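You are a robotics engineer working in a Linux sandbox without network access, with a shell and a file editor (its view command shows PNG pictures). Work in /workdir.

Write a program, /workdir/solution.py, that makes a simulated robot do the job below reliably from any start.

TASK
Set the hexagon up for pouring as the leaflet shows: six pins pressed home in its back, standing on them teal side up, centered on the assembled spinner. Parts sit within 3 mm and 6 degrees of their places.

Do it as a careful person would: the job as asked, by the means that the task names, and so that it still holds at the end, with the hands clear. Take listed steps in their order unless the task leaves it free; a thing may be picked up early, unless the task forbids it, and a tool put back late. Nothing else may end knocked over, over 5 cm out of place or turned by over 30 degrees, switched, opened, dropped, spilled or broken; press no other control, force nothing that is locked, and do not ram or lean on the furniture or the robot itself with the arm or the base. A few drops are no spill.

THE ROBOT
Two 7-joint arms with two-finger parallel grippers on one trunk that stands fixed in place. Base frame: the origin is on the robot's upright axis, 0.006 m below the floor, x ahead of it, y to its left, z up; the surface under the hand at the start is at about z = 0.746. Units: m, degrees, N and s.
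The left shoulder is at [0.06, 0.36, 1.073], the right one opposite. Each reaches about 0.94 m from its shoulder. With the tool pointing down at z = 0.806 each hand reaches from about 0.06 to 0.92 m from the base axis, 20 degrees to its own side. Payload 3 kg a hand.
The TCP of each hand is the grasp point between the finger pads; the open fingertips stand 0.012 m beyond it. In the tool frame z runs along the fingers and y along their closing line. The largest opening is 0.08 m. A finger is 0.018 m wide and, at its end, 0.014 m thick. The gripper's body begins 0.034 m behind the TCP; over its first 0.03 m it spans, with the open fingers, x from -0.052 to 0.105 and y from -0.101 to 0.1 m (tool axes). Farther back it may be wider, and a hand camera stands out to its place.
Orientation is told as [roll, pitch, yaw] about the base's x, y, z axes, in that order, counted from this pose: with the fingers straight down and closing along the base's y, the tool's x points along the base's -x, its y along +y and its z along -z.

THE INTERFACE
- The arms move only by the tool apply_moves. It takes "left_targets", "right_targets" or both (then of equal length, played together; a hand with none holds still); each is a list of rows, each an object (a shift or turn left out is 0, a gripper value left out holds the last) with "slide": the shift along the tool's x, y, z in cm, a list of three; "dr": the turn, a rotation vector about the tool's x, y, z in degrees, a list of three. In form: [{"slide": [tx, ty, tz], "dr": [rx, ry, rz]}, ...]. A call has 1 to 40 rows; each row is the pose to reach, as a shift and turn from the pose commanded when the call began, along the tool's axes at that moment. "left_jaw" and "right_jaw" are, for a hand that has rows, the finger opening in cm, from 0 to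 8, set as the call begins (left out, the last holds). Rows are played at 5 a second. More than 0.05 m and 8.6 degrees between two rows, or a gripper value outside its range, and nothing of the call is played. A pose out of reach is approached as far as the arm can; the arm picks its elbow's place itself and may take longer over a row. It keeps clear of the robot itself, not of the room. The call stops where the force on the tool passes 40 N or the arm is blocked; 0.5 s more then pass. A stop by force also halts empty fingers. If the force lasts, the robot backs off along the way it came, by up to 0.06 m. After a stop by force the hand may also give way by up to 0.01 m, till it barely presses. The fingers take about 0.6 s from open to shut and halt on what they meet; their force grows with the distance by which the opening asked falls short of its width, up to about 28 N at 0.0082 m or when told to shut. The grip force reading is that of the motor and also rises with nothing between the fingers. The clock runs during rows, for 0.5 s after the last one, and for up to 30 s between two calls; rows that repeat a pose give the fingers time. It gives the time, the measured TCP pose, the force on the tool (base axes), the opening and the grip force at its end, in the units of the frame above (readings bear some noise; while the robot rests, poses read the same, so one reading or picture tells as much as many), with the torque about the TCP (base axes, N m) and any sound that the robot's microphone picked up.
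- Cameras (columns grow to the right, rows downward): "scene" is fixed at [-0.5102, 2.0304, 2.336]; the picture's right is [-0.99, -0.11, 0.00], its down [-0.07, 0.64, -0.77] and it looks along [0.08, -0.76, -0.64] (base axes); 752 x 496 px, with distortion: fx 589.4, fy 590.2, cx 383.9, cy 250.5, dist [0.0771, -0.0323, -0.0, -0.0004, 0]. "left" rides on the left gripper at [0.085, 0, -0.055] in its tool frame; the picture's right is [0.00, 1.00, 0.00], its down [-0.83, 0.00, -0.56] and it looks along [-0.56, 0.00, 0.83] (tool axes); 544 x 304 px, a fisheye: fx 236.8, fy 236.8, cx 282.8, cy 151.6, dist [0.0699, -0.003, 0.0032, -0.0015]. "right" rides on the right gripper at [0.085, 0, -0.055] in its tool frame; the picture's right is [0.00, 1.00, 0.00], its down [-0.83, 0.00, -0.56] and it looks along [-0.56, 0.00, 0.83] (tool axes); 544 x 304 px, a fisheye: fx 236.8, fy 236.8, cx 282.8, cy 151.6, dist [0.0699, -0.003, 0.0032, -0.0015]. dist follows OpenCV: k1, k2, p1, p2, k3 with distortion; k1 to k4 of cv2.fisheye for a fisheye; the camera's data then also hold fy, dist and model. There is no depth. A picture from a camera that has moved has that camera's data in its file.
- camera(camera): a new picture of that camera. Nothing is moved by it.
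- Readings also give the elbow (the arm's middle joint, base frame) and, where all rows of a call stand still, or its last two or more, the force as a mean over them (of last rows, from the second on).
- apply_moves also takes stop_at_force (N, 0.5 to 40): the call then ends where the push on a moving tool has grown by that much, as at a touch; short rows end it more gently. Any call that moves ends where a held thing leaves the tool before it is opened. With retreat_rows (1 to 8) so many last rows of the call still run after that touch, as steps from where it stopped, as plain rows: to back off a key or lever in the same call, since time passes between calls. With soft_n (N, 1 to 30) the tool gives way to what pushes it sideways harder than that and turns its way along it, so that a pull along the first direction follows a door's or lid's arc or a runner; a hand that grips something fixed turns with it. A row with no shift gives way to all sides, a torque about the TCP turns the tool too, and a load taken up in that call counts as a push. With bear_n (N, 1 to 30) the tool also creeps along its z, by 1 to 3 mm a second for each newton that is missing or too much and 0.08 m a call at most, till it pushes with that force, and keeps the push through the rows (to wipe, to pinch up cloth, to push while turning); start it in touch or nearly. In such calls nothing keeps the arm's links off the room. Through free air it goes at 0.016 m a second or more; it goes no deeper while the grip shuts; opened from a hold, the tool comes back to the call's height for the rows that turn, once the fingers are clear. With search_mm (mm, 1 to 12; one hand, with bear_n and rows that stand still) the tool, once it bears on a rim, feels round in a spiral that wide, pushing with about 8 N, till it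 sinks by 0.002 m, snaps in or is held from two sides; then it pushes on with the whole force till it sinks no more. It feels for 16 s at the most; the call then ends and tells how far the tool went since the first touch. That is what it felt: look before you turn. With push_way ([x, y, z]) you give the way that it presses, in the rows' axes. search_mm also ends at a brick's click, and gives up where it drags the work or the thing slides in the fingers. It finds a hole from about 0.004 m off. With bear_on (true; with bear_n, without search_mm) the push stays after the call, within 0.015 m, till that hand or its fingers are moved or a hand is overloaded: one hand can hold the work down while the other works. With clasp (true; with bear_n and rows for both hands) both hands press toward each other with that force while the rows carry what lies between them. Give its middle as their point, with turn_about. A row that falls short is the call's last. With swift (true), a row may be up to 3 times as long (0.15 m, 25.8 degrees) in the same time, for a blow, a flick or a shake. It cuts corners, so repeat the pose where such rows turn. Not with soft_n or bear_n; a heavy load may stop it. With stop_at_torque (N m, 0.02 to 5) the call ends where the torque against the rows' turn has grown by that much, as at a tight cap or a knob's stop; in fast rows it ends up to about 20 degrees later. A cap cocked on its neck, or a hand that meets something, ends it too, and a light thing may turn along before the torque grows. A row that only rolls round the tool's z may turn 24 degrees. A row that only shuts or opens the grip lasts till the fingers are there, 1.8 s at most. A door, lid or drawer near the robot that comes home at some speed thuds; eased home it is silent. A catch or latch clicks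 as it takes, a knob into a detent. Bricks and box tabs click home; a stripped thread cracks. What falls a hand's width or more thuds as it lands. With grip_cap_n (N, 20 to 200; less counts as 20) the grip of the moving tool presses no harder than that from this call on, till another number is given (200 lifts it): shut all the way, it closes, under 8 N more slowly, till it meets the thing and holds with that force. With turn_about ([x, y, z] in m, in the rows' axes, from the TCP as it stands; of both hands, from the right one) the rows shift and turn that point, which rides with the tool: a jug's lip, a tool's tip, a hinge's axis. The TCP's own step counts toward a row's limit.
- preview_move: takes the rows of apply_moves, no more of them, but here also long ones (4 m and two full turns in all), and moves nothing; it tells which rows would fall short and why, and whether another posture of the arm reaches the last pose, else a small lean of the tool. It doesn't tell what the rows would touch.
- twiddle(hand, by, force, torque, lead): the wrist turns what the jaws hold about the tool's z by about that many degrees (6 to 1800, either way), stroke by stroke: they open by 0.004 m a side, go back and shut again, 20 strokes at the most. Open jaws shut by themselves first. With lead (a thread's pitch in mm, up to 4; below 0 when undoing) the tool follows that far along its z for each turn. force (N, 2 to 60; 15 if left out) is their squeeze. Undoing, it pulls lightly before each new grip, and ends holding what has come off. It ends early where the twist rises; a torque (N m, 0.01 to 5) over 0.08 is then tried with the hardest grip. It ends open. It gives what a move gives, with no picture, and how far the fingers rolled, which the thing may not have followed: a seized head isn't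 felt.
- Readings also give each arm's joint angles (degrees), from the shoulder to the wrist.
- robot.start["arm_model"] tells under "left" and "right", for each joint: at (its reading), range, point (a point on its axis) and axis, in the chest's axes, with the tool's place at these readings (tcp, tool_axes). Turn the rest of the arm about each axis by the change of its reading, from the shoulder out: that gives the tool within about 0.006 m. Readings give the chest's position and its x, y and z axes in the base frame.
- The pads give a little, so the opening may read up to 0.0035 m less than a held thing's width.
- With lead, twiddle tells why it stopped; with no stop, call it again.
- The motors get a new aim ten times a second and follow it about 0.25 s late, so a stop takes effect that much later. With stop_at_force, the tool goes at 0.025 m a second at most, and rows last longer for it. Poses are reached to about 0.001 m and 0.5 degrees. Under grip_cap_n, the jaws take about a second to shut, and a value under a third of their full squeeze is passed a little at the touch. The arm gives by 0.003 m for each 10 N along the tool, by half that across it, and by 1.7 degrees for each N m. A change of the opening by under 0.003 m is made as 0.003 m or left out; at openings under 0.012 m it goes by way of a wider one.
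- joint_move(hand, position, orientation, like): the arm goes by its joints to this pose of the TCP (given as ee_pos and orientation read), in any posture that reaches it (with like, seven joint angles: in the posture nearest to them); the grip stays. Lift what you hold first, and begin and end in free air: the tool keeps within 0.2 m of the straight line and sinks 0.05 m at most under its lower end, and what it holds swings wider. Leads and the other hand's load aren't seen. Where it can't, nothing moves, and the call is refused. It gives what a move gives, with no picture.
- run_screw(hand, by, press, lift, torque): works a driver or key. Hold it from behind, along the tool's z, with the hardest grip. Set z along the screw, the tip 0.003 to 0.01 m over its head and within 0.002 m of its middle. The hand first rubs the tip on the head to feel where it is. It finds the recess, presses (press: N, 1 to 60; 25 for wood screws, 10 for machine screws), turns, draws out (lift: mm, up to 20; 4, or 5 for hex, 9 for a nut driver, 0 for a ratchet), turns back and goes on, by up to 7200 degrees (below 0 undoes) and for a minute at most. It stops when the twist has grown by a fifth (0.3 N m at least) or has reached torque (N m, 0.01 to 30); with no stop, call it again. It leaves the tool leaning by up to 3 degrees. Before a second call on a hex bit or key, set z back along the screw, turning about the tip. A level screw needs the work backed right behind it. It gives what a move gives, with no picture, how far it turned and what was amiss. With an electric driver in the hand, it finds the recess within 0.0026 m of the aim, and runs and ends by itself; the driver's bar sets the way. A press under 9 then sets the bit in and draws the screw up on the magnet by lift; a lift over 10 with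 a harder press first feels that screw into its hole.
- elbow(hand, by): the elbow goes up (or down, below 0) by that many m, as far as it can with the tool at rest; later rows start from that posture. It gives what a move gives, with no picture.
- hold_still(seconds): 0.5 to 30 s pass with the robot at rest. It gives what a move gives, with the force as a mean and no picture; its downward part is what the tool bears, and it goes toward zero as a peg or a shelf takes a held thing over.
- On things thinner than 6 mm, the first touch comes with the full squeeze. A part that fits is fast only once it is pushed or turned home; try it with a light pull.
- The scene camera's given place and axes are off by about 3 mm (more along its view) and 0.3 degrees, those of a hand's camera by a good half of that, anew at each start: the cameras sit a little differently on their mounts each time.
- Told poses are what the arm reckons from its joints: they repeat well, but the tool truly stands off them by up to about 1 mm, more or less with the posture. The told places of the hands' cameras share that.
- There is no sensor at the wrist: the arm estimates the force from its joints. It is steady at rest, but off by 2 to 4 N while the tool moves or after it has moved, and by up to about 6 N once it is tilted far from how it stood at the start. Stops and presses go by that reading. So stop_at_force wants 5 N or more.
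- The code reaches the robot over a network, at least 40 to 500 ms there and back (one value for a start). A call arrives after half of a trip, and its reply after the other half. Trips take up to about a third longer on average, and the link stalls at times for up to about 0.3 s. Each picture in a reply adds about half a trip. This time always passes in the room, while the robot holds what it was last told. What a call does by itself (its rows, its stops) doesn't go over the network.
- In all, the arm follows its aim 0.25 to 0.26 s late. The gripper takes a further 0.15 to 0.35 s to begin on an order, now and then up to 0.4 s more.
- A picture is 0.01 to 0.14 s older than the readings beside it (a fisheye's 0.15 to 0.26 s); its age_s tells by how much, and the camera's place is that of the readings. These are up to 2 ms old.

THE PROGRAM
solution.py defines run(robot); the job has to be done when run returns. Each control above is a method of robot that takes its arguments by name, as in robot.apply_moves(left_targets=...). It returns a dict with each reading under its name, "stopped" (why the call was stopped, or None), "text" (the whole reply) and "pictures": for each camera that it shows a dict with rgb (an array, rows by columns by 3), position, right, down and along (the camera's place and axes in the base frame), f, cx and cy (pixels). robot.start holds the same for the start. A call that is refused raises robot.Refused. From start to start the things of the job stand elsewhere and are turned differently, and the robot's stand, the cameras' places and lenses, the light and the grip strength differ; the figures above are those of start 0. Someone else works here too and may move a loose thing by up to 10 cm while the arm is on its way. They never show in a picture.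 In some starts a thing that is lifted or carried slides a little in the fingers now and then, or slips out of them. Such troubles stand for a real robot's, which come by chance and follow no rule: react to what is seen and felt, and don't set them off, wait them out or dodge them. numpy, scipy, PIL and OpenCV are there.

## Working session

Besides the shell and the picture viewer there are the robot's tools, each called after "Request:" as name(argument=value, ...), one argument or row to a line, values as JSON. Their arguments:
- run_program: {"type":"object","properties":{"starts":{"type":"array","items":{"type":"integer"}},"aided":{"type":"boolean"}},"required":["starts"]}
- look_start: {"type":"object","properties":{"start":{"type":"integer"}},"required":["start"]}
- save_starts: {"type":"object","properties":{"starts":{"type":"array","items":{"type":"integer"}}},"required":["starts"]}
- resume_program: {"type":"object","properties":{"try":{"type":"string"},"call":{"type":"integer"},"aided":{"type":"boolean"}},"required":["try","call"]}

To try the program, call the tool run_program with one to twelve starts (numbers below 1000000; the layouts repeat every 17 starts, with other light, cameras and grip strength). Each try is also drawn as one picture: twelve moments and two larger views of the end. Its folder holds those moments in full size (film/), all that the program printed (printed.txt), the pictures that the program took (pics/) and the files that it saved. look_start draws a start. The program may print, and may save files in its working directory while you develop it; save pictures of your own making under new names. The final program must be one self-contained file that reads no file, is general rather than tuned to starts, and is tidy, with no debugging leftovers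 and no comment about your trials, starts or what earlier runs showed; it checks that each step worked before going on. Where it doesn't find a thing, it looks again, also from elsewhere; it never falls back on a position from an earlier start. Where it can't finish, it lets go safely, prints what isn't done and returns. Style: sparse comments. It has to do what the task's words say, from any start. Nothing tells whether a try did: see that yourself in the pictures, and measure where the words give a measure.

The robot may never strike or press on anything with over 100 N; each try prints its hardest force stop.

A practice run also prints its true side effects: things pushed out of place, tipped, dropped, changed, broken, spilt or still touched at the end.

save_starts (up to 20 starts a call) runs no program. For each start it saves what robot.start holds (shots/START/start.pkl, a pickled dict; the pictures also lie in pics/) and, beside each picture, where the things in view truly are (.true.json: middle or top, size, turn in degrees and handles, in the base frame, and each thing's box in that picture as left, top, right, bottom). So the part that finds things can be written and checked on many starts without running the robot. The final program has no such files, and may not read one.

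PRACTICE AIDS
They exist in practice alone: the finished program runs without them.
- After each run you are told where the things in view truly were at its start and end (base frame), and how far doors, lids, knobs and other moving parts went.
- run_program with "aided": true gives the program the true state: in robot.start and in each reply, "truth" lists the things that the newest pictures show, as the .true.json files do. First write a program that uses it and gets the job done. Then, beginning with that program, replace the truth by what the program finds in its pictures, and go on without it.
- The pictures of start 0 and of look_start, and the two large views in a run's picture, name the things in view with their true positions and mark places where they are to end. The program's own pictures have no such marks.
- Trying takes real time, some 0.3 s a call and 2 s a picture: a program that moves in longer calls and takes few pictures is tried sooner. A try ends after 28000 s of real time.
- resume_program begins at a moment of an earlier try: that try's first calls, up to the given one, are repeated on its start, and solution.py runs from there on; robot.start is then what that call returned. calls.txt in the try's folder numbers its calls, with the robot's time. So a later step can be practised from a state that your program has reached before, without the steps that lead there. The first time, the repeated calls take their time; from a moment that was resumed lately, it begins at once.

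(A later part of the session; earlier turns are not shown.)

```bash
cd /workdir && cat src/e_bench.py
```

```text
# ---------------------------------------------------------------- the bench

PARK = {h: (vec(0.4, 0.56 * SIDE[h], 1.05), down(0)) for h in HANDS}
TIERS = {"platter": [(PLATTER_R, PLATTER_RIM)],
         "foot": [(FOOT_R + 1, 6), (48, 12), (20, 17), (7, SPINDLE_TOP - FOOT_RIM)],
         "disc": [(DISC_R + 1, 0), (KNOB_R + 1, KNOB)]}
BAR_WAYS = heading(30 + 60 * np.arange(6))
HOLE_PLACES = HOLES * heading(60 * np.arange(6))


def hand_points(opening):
    """Points on the hand, in the tool's frame, each with the room in mm that it wants beside it."""
    half = opening / MM / 2
    fingers = [(x, side * (half + y * thick), z, 0) for side in (-1, 1) for z, thick in ((12, 14), (-3, 15), (-18, 21))
               for x in (-9, -3, 3, 9) for y in (0, 0.5, 1)]
    body = [(x, y, z, 10) for x in (-18, 18) for y in np.linspace(-95, 95, 10) for z in (-34, -90)]
    rest = [(x, y, z, 15) for x, z in ((-48, -44), (-48, -82), (55, -45), (92, -47), (95, -75)) for y in (-20, 20)]
    wrist = [(55 * x, 55 * y, z, 15) for x, y, _ in heading(np.arange(0, 360, 60)) for z in (-130, -220)]
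    points = np.array(fingers + body + rest + wrist)
    return points[:, :3] * MM, points[:, 3]


class Bench:
    """What is known of the work, and safe ways to move and look over it."""

    def __init__(self, robot):
        self.rig = Rig(robot)
        self.parts, self.pins, self.filled = {}, [], [False] * 6
        self.top, self.scale = 0.748, 1.0
        self.held, self.widths = {h: None for h in HANDS}, {h: 0.0 for h in HANDS}
        self.surveys = self.setbacks = 0

    # -- room to move

    def solids(self, P, skip=()):
        """For each thing, in mm: how far the points are beside it, and how far over its top."""
        board = self.parts["board"].local(P)
        u, v, h = np.moveaxis(board, -1, 0)
        yield -1e3 + 0 * h, h + BOARD_THICK
        yield (np.abs(board) - BOARD_HALF)[..., :2].max(-1), h
        yield (np.abs(board - RACK_AT) - RACK_HALF)[..., :2].max(-1), h - RACK_AT[2]
        yield np.hypot(u - PEG_AT[0], v - PEG_AT[1]) - 8, h - PEG_AT[2]
        yield np.maximum(LEAFLET_FROM + 0.3 * h - v, np.abs(u) - 300), h - 280
        yield np.maximum(u - CLOTH_FROM + 0.5 * h, -40 - v), h - 125
        for name in set(self.parts) - {"board", *skip}:
            q = self.parts[name].local(P)
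            if name == "hexagon":
                out = (q @ BAR_WAYS.T).max(-1)
                yield np.maximum(out - APOTHEM, RECESS - out), q[..., 2]
                yield out - APOTHEM, q[..., 2] + RECESS_DEEP
                for hole in HOLE_PLACES[self.filled]:
                    yield np.linalg.norm((q - hole)[..., :2], axis=-1) - PIN_R, q[..., 2] - HEAD
            if name == "face":
                yield (q @ BAR_WAYS.T).max(-1) - APOTHEM, q[..., 2]
            for r, top in TIERS.get(name, ()):
                yield np.hypot(q[..., 0], q[..., 1]) - r, q[..., 2] - top
        for pin in () if "pins" in skip else self.pins:
            if pin not in skip:
                for c, r, top in pin.outline():
                    yield np.linalg.norm((P - c)[..., :2], axis=-1) / MM - r, (P[..., 2] - top) / MM

    def clearance(self, P, room=0, skip=()):
        """The least gap in mm between a set of points and the things; a gap in height counts threefold."""
        return np.min([np.maximum(beside - room, 3 * over).min(-1) for beside, over in self.solids(P, skip)], 0)

    def hand_clearance(self, poses, opening, skip=()):
        points, room = hand_points(opening)
        return self.clearance(np.array([p + points @ R.T for p, R in poses]), room, skip)

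    def ground(self, p):
        """The height of what a thing at p would lie on."""
        gaps = [over for beside, over in self.solids(p, ["pins"]) if beside < 0 < over]
        return p[2] - min(gaps, default=0) * MM * self.scale

    def open_spot(self):
        """A place on the board that is far from all things and that both hands reach well."""
        places = self.parts["board"].at(np.mgrid[-300:301:15, -120:121:15, 1:2].reshape(3, -1).T)
        room = np.min([np.where(over < 0, beside, 60) for beside, over in self.solids(places)], 0)
        stretch = np.max([np.linalg.norm((places - SHOULDER[h])[:, :2], axis=1) for h in HANDS], 0) / MM
        inward = (BOARD_HALF - np.abs(self.parts["board"].local(places)))[:, 1]
        score = np.minimum(room, inward - 15).clip(None, 55) - 0.02 * stretch - (stretch - 720).clip(0)
        return at_height(places[score.argmax()], self.top)

    # -- moving

    def follow(self, hand, path, jaw=None):
        stopped = self.rig.play({hand: path}, {hand: jaw})
        if stopped:
            raise Trouble(f"the {hand} hand was stopped: {stopped}")

    def go(self, hand, poses, jaw=None, step=0.04, rest=1, about=ORIGIN, within=2.5 * MM):
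        """Moves through poses; if the last is not met within so much, once more from where the hand reads."""
        for _ in range(2):
            path = self.rig.route(hand, poses, step, about)
            self.follow(hand, path + path[-1:] * rest, jaw)
            p, R = self.rig.pose(hand)
            if max(norm(p - path[-1][0]), angle_between(R, path[-1][1]) * MM) < within:
                return
            self.rig.aim[hand], poses, step, within = (p, R), poses[-1:], 0.005, np.inf

    def step_by(self, hand, d, **options):
        p, R = self.rig.aim[hand]
        self.go(hand, [(p + d, R)], **options)

    def go_exactly(self, hand, p, R, **options):
        self.go(hand, [(p, R)], within=0.4 * MM, **options)

    def fly(self, hand, p, R, jaw=None, under=0.015, rest=1):
        """Goes to a pose by the lowest clear way; the load may reach so far under the hand."""
        p0, R0 = self.rig.aim[hand]
        for height in (0, 0.07, 0.11, 0.16, 0.22):
            z = self.top + height
            rise, over = (at_height(p0, max(p0[2], z)), R0), (at_height(p, max(p[2], z)), R)
            way = [(q - UP * under, Q) for q, Q in self.rig.line(hand, *over, 0.025, rise)]
            if self.hand_clearance(way, max(self.rig.opening(hand), jaw or 0)).min() > 20:
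                break
        self.go(hand, [rise] * bool(z > p0[2]) + [over] + [(p, R)] * bool(z > p[2]), jaw, rest=rest)

    def park(self, hand):
        """Takes a hand up and out of the way. An arm at the end of a joint may get free by leaning the tool."""
        rig, home = self.rig, PARK[hand][0]
        for lean in (0, 30, -60):
            p, R = rig.aim[hand]
            R = turn(np.cross(p - SHOULDER[hand], UP), lean) @ R
            up = eased(hand, at_height(p, max(p[2], self.top + 0.19)), R), R
            stopped = norm(p - home) > 0.02 and rig.play({hand: rig.route(hand, [up, PARK[hand]])})
            if (stopped or rig.wound_up(hand)) and rig.pose(hand)[0][2] > self.top + 0.18:
                rig.unwind(hand, home)
            if norm(rig.pose(hand)[0] - home) < 0.03:
                return
        raise Trouble(f"the {hand} hand can't get out of the way")

    def work_with(self, hand):
        self.park(other(hand))

    def lower(self, hand, p, force=8):
        """Goes gently to p or until the hand touches something; returns how far short it ended."""
        self.rig.move(hand, p, step=0.005, stop_at_force=force)
        return norm(self.rig.pose(hand)[0] - p)

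    def ease(self, hand):
        """Takes the push off a hand without moving it."""
        self.rig.move(hand, *self.rig.pose(hand), step=0.005)

    def best_pose(self, hand, poses, opening, skip=(), costs=0.0, enough=4.5):
        """Of poses to work in, the one in reach with the most room less its cost: (pose, score)."""
        room = self.hand_clearance(poses, opening, skip)
        fit = [gap > 1.2 and in_reach(hand, p, R) and in_reach(hand, p + 0.05 * UP, R) for gap, (p, R) in zip(room, poses)]
        strain = np.array([100 * apart(p, eased(hand, p + 0.05 * UP, R)) for p, R in poses])
        score = np.where(fit, np.minimum(room, enough) - costs - strain, -np.inf)
        return (poses[score.argmax()] if any(fit) else None), score.max()

    def pick(self, hand, pose, opening, widths, depth=0.016, name=None, squeeze=0.0):
        """Comes down on a thing and shuts the jaws, which have to end between two widths."""
        p, R = pose
        before = p - depth * R[:, 2]
        self.work_with(hand)
        self.fly(hand, before + 0.02 * UP, R, opening, under=0.005, rest=2 * bool(name))
        if name:
            seen = self.parts[name].fitted([self.rig.look(hand)], (6, 4, 3, 2))
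            log("last look", name, np.round((seen.p - self.parts[name].p) / MM, 1), round(seen.share, 2))
            if seen.share < 0.5 or apart(seen.p, self.parts[name].p) > 2.5 * MM:
                raise Trouble(f"the {name} has moved")
        self.go_exactly(hand, before, R, step=0.012)
        if self.lower(hand, p) > 3 * MM:
            raise Trouble("something is in the way of the fingers")
        if not widths[0] <= self.shut(hand, lambda: self.put_down(hand, pose), squeeze) <= widths[1]:
            raise Trouble("the fingers did not get a proper hold")

    def shut(self, hand, put_back, squeeze=0.0):
        """Grips; put_back is the way to be rid of the load should something go wrong."""
        self.held[hand], self.widths[hand] = put_back, self.rig.grip(hand, squeeze)
        log("gripped", hand, self.widths[hand])
        return self.widths[hand]

    def holds(self, hand):
        return self.held[hand] is not None and self.rig.opening(hand) > 0.7 * self.widths[hand] - 0.6 * MM

    def release(self, hand, opening):
        self.ease(hand)
        self.rig.grip(hand, opening, rows=4)
        self.held[hand] = None

    def put_down(self, hand, pose, under=0.03):
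        p, R = pose
        if apart(self.rig.aim[hand][0], p) > 0.004:
            self.fly(hand, p + UP * 0.02, R, under=under, rest=0)
        self.lower(hand, p, force=6)
        self.release(hand, min(0.08, max(0.012, self.rig.opening(hand) + 0.018)))
        self.step_by(hand, UP * 0.04, step=0.02, rest=0)

    def let_go(self, hand, right_here):
        self.ease(hand)
        p, R = self.rig.aim[hand]
        if self.holds(hand):
            self.put_down(hand, (at_height(p, self.top), R)) if right_here else self.held[hand]()
        self.held[hand] = None
        p, R = self.rig.aim[hand]
        if self.hand_clearance([(p, R)], 0.08)[0] < 90 or apart(p, self.rig.aim[other(hand)][0]) < 0.25:
            self.rig.move(hand, p - 0.04 * R[:, 2], step=0.02, rest=0)
        self.park(hand)

    def clear_hands(self):
        """Puts back what the hands hold, and takes them out of the way."""
        busy = sorted(HANDS, key=self.holds)
        for attempt in range(4):
            for hand in list(busy):
                with suppress(Trouble, self.rig.robot.Refused):
                    self.let_go(hand, right_here=attempt > 1)
                    busy.remove(hand)

    # -- looking

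    def look_from(self, hand, p, R, jaw=0.08):
        """Takes a picture from a pose, or from one nearer to the shoulder if that is out of reach or too tight."""
        self.work_with(hand)
        jaw = None if self.held[hand] else jaw
        for _ in range(30):
            p = eased(hand, p, R)
            if abs(wrist_turn(hand, p, R)) > 150:
                R = turn(UP, -10 * np.sign(wrist_turn(hand, p, R))) @ R
            elif self.hand_clearance([(p, R)], 0.08)[0] < 20:
                p = p + 0.012 * unit(at_height(SHOULDER[hand] - p, 0)) + 0.005 * UP
            else:
                break
        self.fly(hand, p, R, jaw, under=0, rest=2)
        return self.rig.look(hand)

    def look_at(self, hand, c, distance=0.22, turns=(35, -35), slant=14):
        """Pictures of a place with the hand turned in these ways, or more so where the arm is too short."""
        views = []
        for a in turns:
            yaws = bearing(c - SHOULDER[hand]) + SIDE[hand] * np.copysign(np.maximum(abs(a), (0, 60, 85)), a)
            poses = [eye(c, distance, yaw, slant) for yaw in yaws]
            views.append(self.look_from(hand, *min(poses, key=lambda pose: max(span(hand, *pose), 0.69))))
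        return views

    def overview(self):
        """Pictures of the whole table from both hands, from a little elsewhere each time."""
        shift = vec(0.04, 0.05, 0) * (0, 1, -1)[self.surveys % 3]
        self.surveys += 1
        views = []
        for x, slant in ((0.42, 0), (0.66, 8)):
            poses = {h: eye(vec(x, 0.3 * SIDE[h], self.top) + shift, 0.42, 0, slant) for h in HANDS}
            paths = {h: self.rig.line(h, *poses[h]) + [poses[h]] * 2 for h in HANDS}
            if self.rig.play(paths, {h: None if self.held[h] else 0.08 for h in HANDS}):
                raise Trouble("the hands were stopped on their way to look")
            views += [self.rig.look(h) for h in HANDS]
        return views

    def search(self, name, views, taken=(), **doubts):
        shape = SHAPES[name]
        guess = Plan(views, self.top + shape.level * MM * self.scale).search(shape, self.scale, taken)
        part = guess.fitted(views, **doubts)
        return part if guess.share > 0.4 and part.share > 0.4 else None

    def find_parts(self, views, rise):
        taken = []
        for name, r in (("board", 0), ("platter", 0.11), ("hexagon", 0.1), ("disc", 0.07), ("foot", 0.07)):
            part = self.search(name, views, taken=taken, rise=rise)
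            if part is None:
                raise Trouble(f"the {name} is not to be seen")
            self.parts[name] = part
            taken.append((part.p, r))

    def survey(self):
        """Finds the kit, its size and the board's height, and how the cameras sit."""
        for hand in HANDS:
            self.step_by(hand, UP * max(0.0, 0.98 - self.rig.aim[hand][0][2]), rest=0)
        views = self.overview()
        plans = [Plan(views, z) for z in (0.752, 0.761, 0.77, 0.779)]
        guesses = [plan.search(SHAPES["platter"], k) for plan in plans for k in (0.93, 0.97, 1.01, 1.05)]
        platter = max(guesses, key=lambda part: part.share).fitted(views, (5, 4, 3, 2, 2), rise=10, scale=0.05)
        self.top, self.scale = platter.at([0, 0, -PLATTER_FLOOR])[2], platter.scale
        self.find_parts(views, rise=2)
        found = []
        for hand, name in (("left", "platter"), ("right", "hexagon")):
            for _ in range(3):
                c = self.parts[name].p
                close = self.look_at(hand, c, 0.22, (80, 0, -80, -160), 24)
                part = self.search(name, close, rise=3) or self.parts[name]
                self.rig.mount[hand], part = calibrate(close, part)
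                if part.share > 0.6 and apart(part.p, c) < 0.05:
                    break
                self.parts[name] = part
            else:
                raise Trouble(f"the {name} can't be measured")
            found.append((part.at([0, 0, -part.shape.level])[2], part.scale))
        self.top, self.scale = np.mean(found, 0)
        for view in views:
            view.remount(self.rig.mount[view.hand])
        self.find_parts(views, rise=0.01)
        self.note_spots(views + close)

    def hunt(self, name, views):
        """Looks for a part that has gone from its place and may lie higher, lower or aslant."""
        known = self.parts[name]
        taken = [(part.p, 0.04) for key, part in self.parts.items() if key in ("foot", "disc") and key != name
                 and name in ("foot", "disc") and apart(part.p, known.p) > 0.03]
        level = known.shape.level * MM * self.scale
        heights = {round(z, 2): z for z in (self.top + level + vec(-0.012, 0, 0.015, 0.03, 0.05)).tolist() + [known.p[2]]}
        guess = max((Plan(views, z).search(known.shape, self.scale, taken) for z in heights.values()), key=lambda g: g.share)
        best = guess.fitted(views)
        for S in [np.eye(3)] + [turn(heading(a), lean) for lean in (10, 22) for a in range(0, 360, 45)]:
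            if best.share > 0.8:
                break
            fit = guess.turned(S, guess.p).fitted(views, (12, 9, 6, 4, 3, 2), rise=12, tilt=8)
            best = fit if fit.share > best.share + 0.08 else best
        log("hunt", name, round(guess.share, 2), round(best.share, 2), best.p, round(tilt_of(best.R[:, 2]), 1))
        return best if best.share > 0.4 else None

    def refind(self, name, hand, slant=14, **doubts):
        """Measures a part from close by; looks farther if it is not where it was."""
        known = self.parts[name]
        for attempt in range(4):
            views = self.look_at(hand, known.p, turns=(35, -35) if attempt < 2 else (70, 0, -70), slant=slant)
            part = known.fitted(views, **doubts)
            log("refind", name, np.round((part.p - known.p) / MM, 1), round(tilt_of(part.R[:, 2]), 1), round(part.share, 2))
            found = None if part.share > 0.85 else self.hunt(name, views)
            if found and found.share > part.share:
                part = found.fitted(views, **doubts)
            if part.share > 0.65 and apart(part.p, known.p) < 0.03:
                self.parts[name] = part
                return part, views
            if attempt or not found:
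                self.park(hand)
                found = self.hunt(name, self.overview()) or found
            known = found or known
            if tilt_of(known.R[:, 2]) > 2 or abs(known.p[2] - self.parts[name].p[2]) > 2 * MM:
                doubts = dict(rise=5, tilt=4)
            self.parts[name] = known
        raise Trouble(f"the {name} can't be found")

    def note_spots(self, views, reach=np.inf, near=ORIGIN):
        """Lists red spots that no known pin accounts for as pins to be looked at."""
        board, panel = self.parts["board"], self.parts["hexagon"]
        for view in sorted(views, key=lambda v: v.p[2]):
            known = [pin.c for pin in self.pins] + list(panel.at(HOLE_PLACES[self.filled] + UP * HEAD / 2))
            for c in red_spots(view, self.top + 0.009):
                u, v, _ = board.local(c)
                ray = unit(c - view.p)
                new = all(norm(np.cross(k - view.p, ray)) > 0.016 for k in known)
                if new and abs(u) < 560 and -290 < v < 215 and apart(c, near) < reach:
                    self.pins.append(Pin(c, UP, self.scale, miss=None))
```

```bash
cd /workdir && cat src/f_pins.py
```

```text
# ---------------------------------------------------------------- getting the pins

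TIPS = 12 * MM
GRIP_DEPTH = 14.5


def yaws_of(hand, p, step=30):
    """Turns about the upright, from the middle of the wrist's range outward."""
    offsets = np.array(sorted(range(-150, 151, step), key=abs))
    return bearing(p - SHOULDER[hand]) - 45 * SIDE[hand] + offsets, np.abs(offsets)


def pin_views(bench, hand, c):
    """Two close pictures of a pin, from where nothing hides it."""
    def eyes(yaw):
        p, R = eye(c, 0.13, yaw, 12)
        return [(p + d * R[:, 1], R) for d in (0.04, -0.04)]

    def openness(yaw):
        sight = [c + t * (p + R @ CAMERA_AT - c) for p, R in eyes(yaw) for t in np.arange(0.06, 0.5, 0.04)]
        strain = max(apart(p, eased(hand, p, R)) for p, R in eyes(yaw))
        return min(bench.clearance(np.array(sight), 0, ["pins"]), 8) - 300 * strain

    yaws = bearing(c - SHOULDER[hand]) + SIDE[hand] * vec(0, -45, 45, -90, 90, -135)
    return [bench.look_from(hand, *pose, jaw=0.05) for pose in eyes(max(yaws, key=openness))]


def over_rack(bench, c, margin=5):
    off = np.abs(bench.parts["board"].local(c) - RACK_AT)
    return off[0] < RACK_HALF[0] and off[1] < margin


def hole_under(bench, c):
    gaps = np.linalg.norm((bench.parts["hexagon"].local(c) - HOLE_PLACES)[:, :2], axis=1)
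    return gaps.argmin() if gaps.min() < 5 else None


def as_it_rests(bench, pin):
    """Rounds a measured pin to the way that pins stand or lie, where it is close to that."""
    mm, ground = MM * pin.scale, bench.ground(pin.c)
    c, n = pin.c + 0.8 * MM * UP, pin.n
    if tilt_of(n) < 30 and (over_rack(bench, c) or hole_under(bench, c) is not None):
        n = -n * np.sign(n[2])
    if tilt_of(n) < 12 and abs(c[2] - ground - 8 * mm) < 3 * mm:
        c, n = at_height(c, ground + 8 * mm), UP * np.sign(n[2])
    elif tilt_of(n) > 81 and abs(c[2] - ground - 6.8 * mm) < 4.5 * mm:
        c, n = at_height(c, ground + 6.8 * mm), at_height(n, 0)
    return Pin(c, n, pin.scale, pin.miss)


def examine(bench, hand, near):
    """Measures the pins round a place; returns the one at that place, if there is one."""
    views = pin_views(bench, hand, near)
    bench.pins = [pin for pin in bench.pins if apart(pin.c, near) > 0.055]
    bench.note_spots(views, 0.15, near)
    spots = sorted((pin for pin in bench.pins if apart(pin.c, near) <= 0.055), key=lambda pin: apart(pin.c, near))
    bench.pins = [pin for pin in bench.pins if pin not in spots]
    for spot in spots or [Pin(near, UP, bench.scale)]:
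        pin = find_pin(views, spot.c, bench.scale)
        if pin is None or pin.miss > 0.3 or abs(pin.c[2] - bench.top - 0.025) > 0.04:
            if apart(spot.c, near) > 0.02:
                bench.pins.append(spot)
            continue
        pin, hole = as_it_rests(bench, pin), hole_under(bench, pin.c)
        if hole is not None and pin.n[2] < -0.9:
            bench.filled[hole] = True
        elif all(norm(pin.c - known.c) > 0.008 for known in bench.pins):
            bench.pins.append(pin)
    close = [pin for pin in bench.pins if pin.miss is not None and apart(pin.c, near) < 0.035]
    return min(close, key=lambda pin: apart(pin.c, near), default=None)


def in_tool(pin, pose):
    """The pin in the frame of a tool whose jaws have shut on it."""
    p, R = pose
    flat = vec(1, 0, 1)
    return Pin((pin.c - p) @ R * flat, pin.n @ R * flat, pin.scale)


def in_room(pin, pose):
    p, R = pose
    return Pin(p + R @ pin.c, R @ pin.n, pin.scale)


def needle_grip(bench, pin):
    """Where the left hand can pinch the needle of a pin that lies or stands on its head."""
    if pin.n[2] > 0.9:
        yaws, costs = yaws_of("left", pin.c)
        poses = [(pin.at(HEAD + 1) + TIPS * UP, down(yaw)) for yaw in yaws]
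        return bench.best_pose("left", poses, 0.012, [pin], 0.003 * costs)[0]
    if abs(pin.n[2]) > 0.2:
        return None
    R = axes(-UP, pin.n)
    p = at_height(pin.at(HEAD) + 10.5 * MM * R[:, 0], pin.at(HEAD + 4)[2] - 6.8 * MM * pin.scale + TIPS + 1.6 * MM)
    return bench.best_pose("left", [(p, R)], 0.012, [pin])[0]


def body_grip(bench, hand, pin):
    """The best way to take a pin by its head: (pose, opening), or None.

    The needle would stick in a pad, so a grip on the head's two ends stays beside it.
    """
    z = max(bench.ground(pin.c) + 1.6 * MM, pin.c[2] - 5.2 * MM) + TIPS
    grips = []
    for spin in range(0, 360, 15):
        R = down(bearing(pin.n) + spin)
        along = abs(pin.n @ R[:, 1])
        if along > 0.55 and spin % 180 != 90:
            continue
        shifts = vec(11.8, -11.8) if along > 0.55 else vec(0, 3, -3, 6, -6)
        opening = np.ptp(pin.extremes()[:-1] @ R[:, 1]) + 5 * MM
        costs = 3 * along * abs(pin.n @ R[:, 0]) + 0.18 * np.abs(shifts) + 0.002 * abs(wrist_turn(hand, pin.c, R))
        poses = [(at_height(pin.c + d * MM * R[:, 0], z), R) for d in shifts]
        pose, score = bench.best_pose(hand, poses, opening, [pin], costs)
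        grips += [(score, pose, opening)] * (pose is not None)
    return max(grips, key=lambda grip: grip[0])[1:] if grips else None


def lay_out(bench, hand, pin, grip):
    """Carries a pin to an open place and lays it so that the left hand can get at its needle."""
    (p, R), opening = grip
    bench.pick(hand, (p, R), opening, (0.005, 0.022))
    bench.pins.remove(pin)
    spot = bench.open_spot()
    rise = max(bench.top + 0.8 * MM - pin.extremes()[:, 2].min(), bench.top + 1.6 * MM + TIPS - p[2])
    spins = [turn(UP, a) for a in range(0, 360, 15)]
    poses = [(at_height(spot, pin.c[2] + rise) + S @ (p - pin.c), S @ R) for S in spins]
    costs = [0.02 * max(60.0, abs(wrist_turn("left", spot, down(bearing(-S @ pin.n))))) + 0.003 * angle_between(S, spins[0])
             for S in spins]
    pose = bench.best_pose(hand, poses, opening, costs=np.array(costs))[0]
    if pose is None:
        raise Trouble("there is no room to lay a pin")
    bench.pins.insert(0, Pin(spot + 0.007 * UP, UP, bench.scale, miss=None))
    bench.step_by(hand, 0.03 * UP, step=0.015, rest=0)
    bench.put_down(hand, pose, under=0.01)


def square_up(bench, hand, pin):
    """Pushes a pin that the fingers can't get round from its open side, until it lies along what blocks it."""
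    c = at_height(pin.c, bench.ground(pin.c) + TIPS + 2 * MM)
    ways = heading(np.arange(0, 360, 10))
    poses = [(c + 15.6 * MM * way + 4 * MM * UP, axes(-UP, side * way)) for way in ways for side in (1, -1)]
    pose = bench.best_pose(hand, poses, 0, [pin], 0.005 * wrist_turns(hand, poses), enough=20)[0]
    if pose:
        p = at_height(pose[0], c[2])
        start = p + 0.013 * unit(p - c)
        bench.fly(hand, start + 0.025 * UP, pose[1], jaw=0, under=0)
        if bench.lower(hand, start) < 3 * MM:
            bench.lower(hand, p)
        bench.go(hand, [(start + 0.025 * UP, pose[1])], step=0.01, rest=0)


def hand_over(bench, held):
    """The right hand takes the head of the pin that the left one holds by its needle."""
    rig = bench.rig
    lean = (90 + np.degrees(np.arctan2(-held.n[2], held.n[0]))) / 2
    giving, R = rpy(0, -lean, -90), rpy(0, -lean, 90)
    spot = bench.open_spot()
    for height in np.arange(0.06, 0.2, 0.01):
        c = spot + height * UP
        poses = [(c - giving @ held.c, giving)] + [(c + R @ vec(0, y, -0.04), R) for y in (0.035, -0.035)]
        if bench.hand_clearance(poses + [(c, R)], 0.06).min() > 45:
            break
    bench.fly("left", *poses[0], rest=2)
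    pin = in_room(held, rig.pose("left"))
    bench.fly("right", c - 0.13 * R[:, 2], R, 0.06, rest=0)
    views = []
    for pose in poses[1:]:
        bench.go("right", [pose], rest=2)
        views.append(rig.look("right"))
    for _ in range(2):
        patches = [Patch(view, pin.c) for view in views]
        if not all(patch.shows_pin for patch in patches):
            raise Trouble("the pin is not in the left hand")
        pin = refine_pin(patches, pin, [3 * MM] * 3 + [0.1] * 2)
    log("handover", np.round((pin.c - c) @ R / MM, 1), np.round(pin.n @ R, 2), round(pin.miss, 2))
    if pin.miss > 0.4 or norm(pin.c - c) > 0.01 or pin.n @ R[:, 2] < 0.9:
        raise Trouble("the pin sits badly in the left hand")
    if pin.n @ R[:, 2] < np.cos(np.radians(7)):
        R = axes(pin.n, R[:, 0])
    p = pin.c + R[:, 2] * ((GRIP_DEPTH - HEAD / 2) * MM * pin.scale - TIPS)
    bench.go_exactly("right", p - 0.022 * R[:, 2], R, jaw=0.024, rest=2)
    bench.step_by("right", 0.022 * R[:, 2], step=0.006)
    back = spot + UP * 0.024, down(yaws_of("right", spot)[0][0])
    if not 0.008 < bench.shut("right", lambda: bench.put_down("right", back)) < 0.016:
        bench.release("right", 0.024)
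        raise Trouble("the right hand missed the pin's head")
    bench.release("left", 0.012)
    bench.step_by("left", 0.01 * R[:, 2] - 0.06 * giving[:, 2], step=0.025, rest=0)
    bench.park("left")
    return in_tool(Pin(pin.c, R[:, 2], pin.scale), (p, R))


def fetch_pin(bench):
    """Works on the next loose pin; returns how it sits in the right hand once it is there, needle outward."""
    near = bench.pins[0].c
    hands = HANDS[::-1] if over_rack(bench, near, 10) else HANDS
    hands = [hand for hand in hands if span(hand, near, DOWNWARD) < 0.68] or [nearer_hand(near)]
    for hand in hands:
        pin = examine(bench, hand, near)
        log("examined", hand, near, None if pin is None else (pin.c, pin.n, round(pin.miss, 2)))
        if pin is None:
            return None
        near = pin.c
        if pin.n[2] < -0.9:
            yaws, costs = yaws_of("right", near)
            poses = [(pin.at(GRIP_DEPTH) - TIPS * pin.n, axes(pin.n, -heading(yaw))) for yaw in yaws]
            pose = bench.best_pose("right", [(p + MM * UP, R) for p, R in poses], 0.022, [pin], 0.003 * costs)[0]
            if hand == "right" and pose:
                bench.pick(hand, pose, 0.022, (0.008, 0.016), depth=0.02)
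                bench.pins.remove(pin)
                bench.step_by(hand, -0.03 * pin.n, step=0.01, rest=0)
                return in_tool(pin, pose)
            continue
        pose = needle_grip(bench, pin)
        if pose and hand == "left":
            bench.pick(hand, pose, 0.012, (-0.004, 0.003))
            bench.pins.remove(pin)
            bench.step_by(hand, 0.03 * UP, step=0.015, rest=0)
            return hand_over(bench, in_tool(pin, pose))
        grip = None if pose and hand != hands[-1] else body_grip(bench, hand, pin)
        if grip:
            return lay_out(bench, hand, pin, grip)
    bench.pins.remove(pin)
    bench.pins.append(pin)
    if pin.n[2] > -0.9:
        square_up(bench, hand, pin)
    return None


def look_for_pins(bench):
    """Looks over the board and the table round it from close above."""
    board, shift = bench.parts["board"], 35.0 * (0, 1, -1)[bench.surveys % 3]
    bench.surveys += 1
    for u, v in ((360, -130), (360, 80), (130, 80), (130, -130), (-100, -130), (-100, 80), (-330, -40)):
        c = board.at([u + shift, v, 0])
        bench.note_spots(bench.look_at(nearer_hand(c), c, 0.26, (shift,), 8))


# ---------------------------------------------------------------- setting the pins

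def pressing_pose(bench, hole):
    yaws, costs = yaws_of("right", hole)
    poses = [(hole + UP * (TIPS + 2 * MM), down(yaw)) for yaw in yaws]
    return bench.best_pose("right", poses, 0.022, ["hexagon", "pins"], 0.02 * costs, enough=15)[0]


def usable_holes(bench, panel):
    """The holes that have the board under them and that the right hand gets at."""
    holes = panel.at(HOLE_PLACES)
    inside = (BOARD_HALF - np.abs(bench.parts["board"].local(holes)))[:, :2].min(1)
    return [i for i in range(6) if inside[i] > 5 and pressing_pose(bench, holes[i]) is not None]


def bar_grips(panel):
    """Poses that pinch one of the frame's bars from above."""
    return [(panel.at(way * (APOTHEM + RECESS) / 2 - 8.5 * UP) + TIPS * panel.R[:, 2],
             axes(-panel.R[:, 2], panel.R @ np.cross(way, side * UP))) for way in BAR_WAYS for side in (1, -1)]


def pin_grips(panel):
    """Poses that take the hexagon by a seated pin. A pinch on its soft frame would squeeze the pins out."""
    return [(panel.at(hole + (HEAD - GRIP_DEPTH) * UP) + TIPS * panel.R[:, 2], panel.R @ axes(-UP, np.cross(hole, side * UP)))
            for hole in HOLE_PLACES for side in (1, -1)]


BY_BAR = dict(opening=0.038, widths=(0.01, 0.029), squeeze=0.011)
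BY_PIN = dict(opening=0.024, widths=(0.008, 0.016), depth=0.02)


def shift_hexagon(bench):
    """Moves the hexagon to where all its holes are usable, if there is such a place; tells whether it did."""
    grips_of, hold = (pin_grips, BY_PIN) if any(bench.filled) else (bar_grips, BY_BAR)
    offered = np.repeat(bench.filled, 2) | (hold is BY_BAR)
    panel, board, foot = (bench.parts[name] for name in ("hexagon", "board", "foot"))
    outline = np.vstack([polygon(hexagon(a), 6, 0)[0] for a in (APOTHEM, 60, 35, 12)]) - (THICK - 3) * UP
    places = board.at(np.mgrid[-340:341:10, -80:81:10, THICK:THICK + 1].reshape(3, -1).T)
    options = []
    for spin in (0, 15, -15, 30):
        R = turn(UP, bearing(panel.R[:, 0]) + spin)
        holes = places[:, None] + HOLE_PLACES @ R.T * MM * bench.scale
        good = (BOARD_HALF - np.abs(board.local(holes)))[..., :2].min((1, 2)) > 10
        good &= np.linalg.norm((holes - SHOULDER["right"])[..., :2], axis=2).max(1) < 0.76
        for c in places[good]:
            crowding = max(0.0, 0.225 - apart(c, foot.p))
            options.append((apart(c, panel.p) + 3 * crowding + 3e-4 * abs(spin), Part(panel.shape, c, R, bench.scale)))
    for _, goal in sorted(options, key=lambda option: option[0]):
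        if bench.clearance(goal.at(outline), 0, ["hexagon"]) < 6 or len(usable_holes(bench, goal)) < 6:
            continue
        grips = [(start, end) for start, end, there in zip(grips_of(panel), grips_of(goal), offered) if there]
        scores = [min(bench.best_pose("right", [pose], hold["opening"], ["hexagon"], enough=10)[1] for pose in pair)
                  - 0.005 * abs(wrist_turn("right", *pair[0])) for pair in grips]
        if max(scores) > -np.inf:
            start, end = grips[int(np.argmax(scores))]
            bench.pick("right", start, name="hexagon", **hold)
            bench.go("right", [(start[0] + 0.05 * UP, start[1]), (end[0] + 0.05 * UP, end[1]), (end[0] + 0.012 * UP, end[1])],
                     step=0.015)
            bench.parts["hexagon"] = goal
            bench.put_down("right", end)
            return True
    return False


def standing_pins(views, panel):
    """For each hole, the pin that the pictures show in it, or None."""
    pins = []
    for hole in HOLE_PLACES:
        pin = Pin(panel.at(hole + UP * HEAD / 2), -panel.R[:, 2], panel.scale)
        patches = [patch for patch in (Patch(view, pin.c) for view in views) if patch.shows_pin]
        pin = refine_pin(patches, pin, [1.5 * MM] * 3 + [0.1] * 2) if len(patches) > 1 else None
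        if pin: log("  hole", np.round(panel.local(pin.c) - hole, 1), round(tilt_of(pin.n), 1), round(pin.miss, 2))
        upright = pin and pin.miss < 0.5 and tilt_of(pin.n) < 25 and apart(panel.local(pin.c), hole) < 4
        pins.append(pin if upright else None)
    return pins


def check_hexagon(bench):
    panel, views = bench.refind("hexagon", "right")
    pins = standing_pins(views, panel)
    bench.filled = [pin is not None for pin in pins]
    return pins


def push(bench, p):
    """Presses the right hand down toward p, harder step by step, until a pin snaps in or the push is firm."""
    rig = bench.rig
    for depth in np.arange(0, 14, 1.5) * MM:
        stopped = rig.move("right", p - depth * UP, step=0.002)
        proud = rig.pose("right")[0][2] - p[2]
        if stopped or rig.heard("snap") or rig.force("right")[2] > 29 or proud + depth > 12.5 * MM:
            break
    log("   push", round(depth / MM, 1), round(proud / MM, 1), rig.force("right"), rig.heard("snap"))
    return proud


def insert(bench, held):
    rig = bench.rig
    for _ in range(4):
        panel = bench.parts["hexagon"]
        empty = [i for i in usable_holes(bench, panel) if not bench.filled[i]]
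        if not empty:
            raise Trouble("no empty hole can be got at")
        hole = panel.at(HOLE_PLACES[empty[0]])
        R = pressing_pose(bench, hole)[1] @ axes(held.n, vec(1, 0, 0)).T
        bench.fly("right", hole - R @ held.at(HEAD + NEEDLE) + 0.02 * UP, R, under=0.015, rest=2)
        view = rig.look("right")
        expected = in_room(held, view.tool)
        patch = Patch(view, expected.c, 20 * MM)
        if not patch.shows_pin or rig.opening("right") < 0.007:
            raise Trouble("the pin is not in the right hand")
        pin, seen = refine_pin([patch], expected, [1.5 * MM] * 3 + [0.2] * 2), panel.fitted([view], (4, 3, 2, 2))
        log("hover", np.round((pin.c - expected.c) @ R / MM, 1), np.round(pin.n @ R, 2), round(pin.miss, 2), "hex", np.round((seen.at(HOLE_PLACES[empty[0]]) - hole) / MM, 1), round(seen.share, 2))
        if seen.share < 0.55 or apart(seen.p, panel.p) > 0.008:
            check_hexagon(bench)
            continue
        if norm(pin.c - expected.c) > 2.5 * MM or pin.n @ expected.n < np.cos(np.radians(10)):
            held = in_tool(pin, view.tool)
            continue
        bench.parts["hexagon"], hole = seen, seen.at(HOLE_PLACES[empty[0]])
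        hover = hole - R @ held.at(HEAD + NEEDLE) + 0.003 * UP
        home = hover - (3 + NEEDLE * bench.scale) * MM * UP
        bench.go_exactly("right", hover, R, step=0.008)
        short = bench.lower("right", home + 3 * MM * UP)
        log("short", round(short / MM, 1), rig.force("right"))
        if short < 7 * MM and push(bench, home) < 5 * MM:
            bench.filled[empty[0]] = True
            rig.move("right", at_height(rig.pose("right")[0], max(rig.pose("right")[0][2], home[2])), step=0.005)
            bench.release("right", 0.024)
            bench.step_by("right", 0.03 * UP, step=0.015, rest=0)
            return
        bench.go("right", [(hover + 0.017 * UP, R)], step=0.008)
        check_hexagon(bench)
    raise Trouble("the pin did not go into its hole")


def press_home(bench):
    """Presses on the pins' heads with shut fingertips, the proudest first, until all six have snapped in."""
    pins = check_hexagon(bench)
    for i in sorted((i for i in usable_holes(bench, bench.parts["hexagon"]) if pins[i]), key=lambda i: -pins[i].c[2]):
        if bench.rig.snaps >= 6:
            break
        head = bench.parts["hexagon"].at(HOLE_PLACES[i] + HEAD * UP)
        pose = pressing_pose(bench, head - HEAD * MM * UP)
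        if pose is None:
            raise Trouble("a pin can't be got at to press it")
        bench.fly("right", head + (TIPS + 0.02) * UP, pose[1], jaw=0, under=0, rest=0)
        bench.go_exactly("right", head + (TIPS + 0.007) * UP, pose[1], step=0.01)
        bench.lower("right", head + (TIPS - 0.004) * UP)
        log("touch", i, round((bench.rig.pose("right")[0][2] - TIPS - head[2]) / MM, 1), bench.rig.force("right"))
        proud = push(bench, head + (TIPS - 0.004) * UP)
        log("pressed", i, round(proud / MM, 1), bench.rig.force("right"), "snap" in bench.rig.reply["text"])
        bench.go("right", [(head + (TIPS + 0.02) * UP, pose[1])], step=0.012, rest=0)


def set_pins(bench):
    check_hexagon(bench)
    for _ in range(30):
        unsure = range(6) if bench.rig.snaps < 6 else ()
        wanted = {i for i in range(6) if not bench.filled[i]} or set(unsure)
        if wanted - set(usable_holes(bench, bench.parts["hexagon"])) and shift_hexagon(bench):
            check_hexagon(bench)
        elif all(bench.filled):
            bench.pins = []
            if unsure:
                press_home(bench)
            if all(check_hexagon(bench)):
                bench.rig.snaps = 6
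                return
        elif not bench.pins:
            look_for_pins(bench)
        else:
            held = fetch_pin(bench)
            if held:
                insert(bench, held)
    raise Trouble("not all six pins are home")
```

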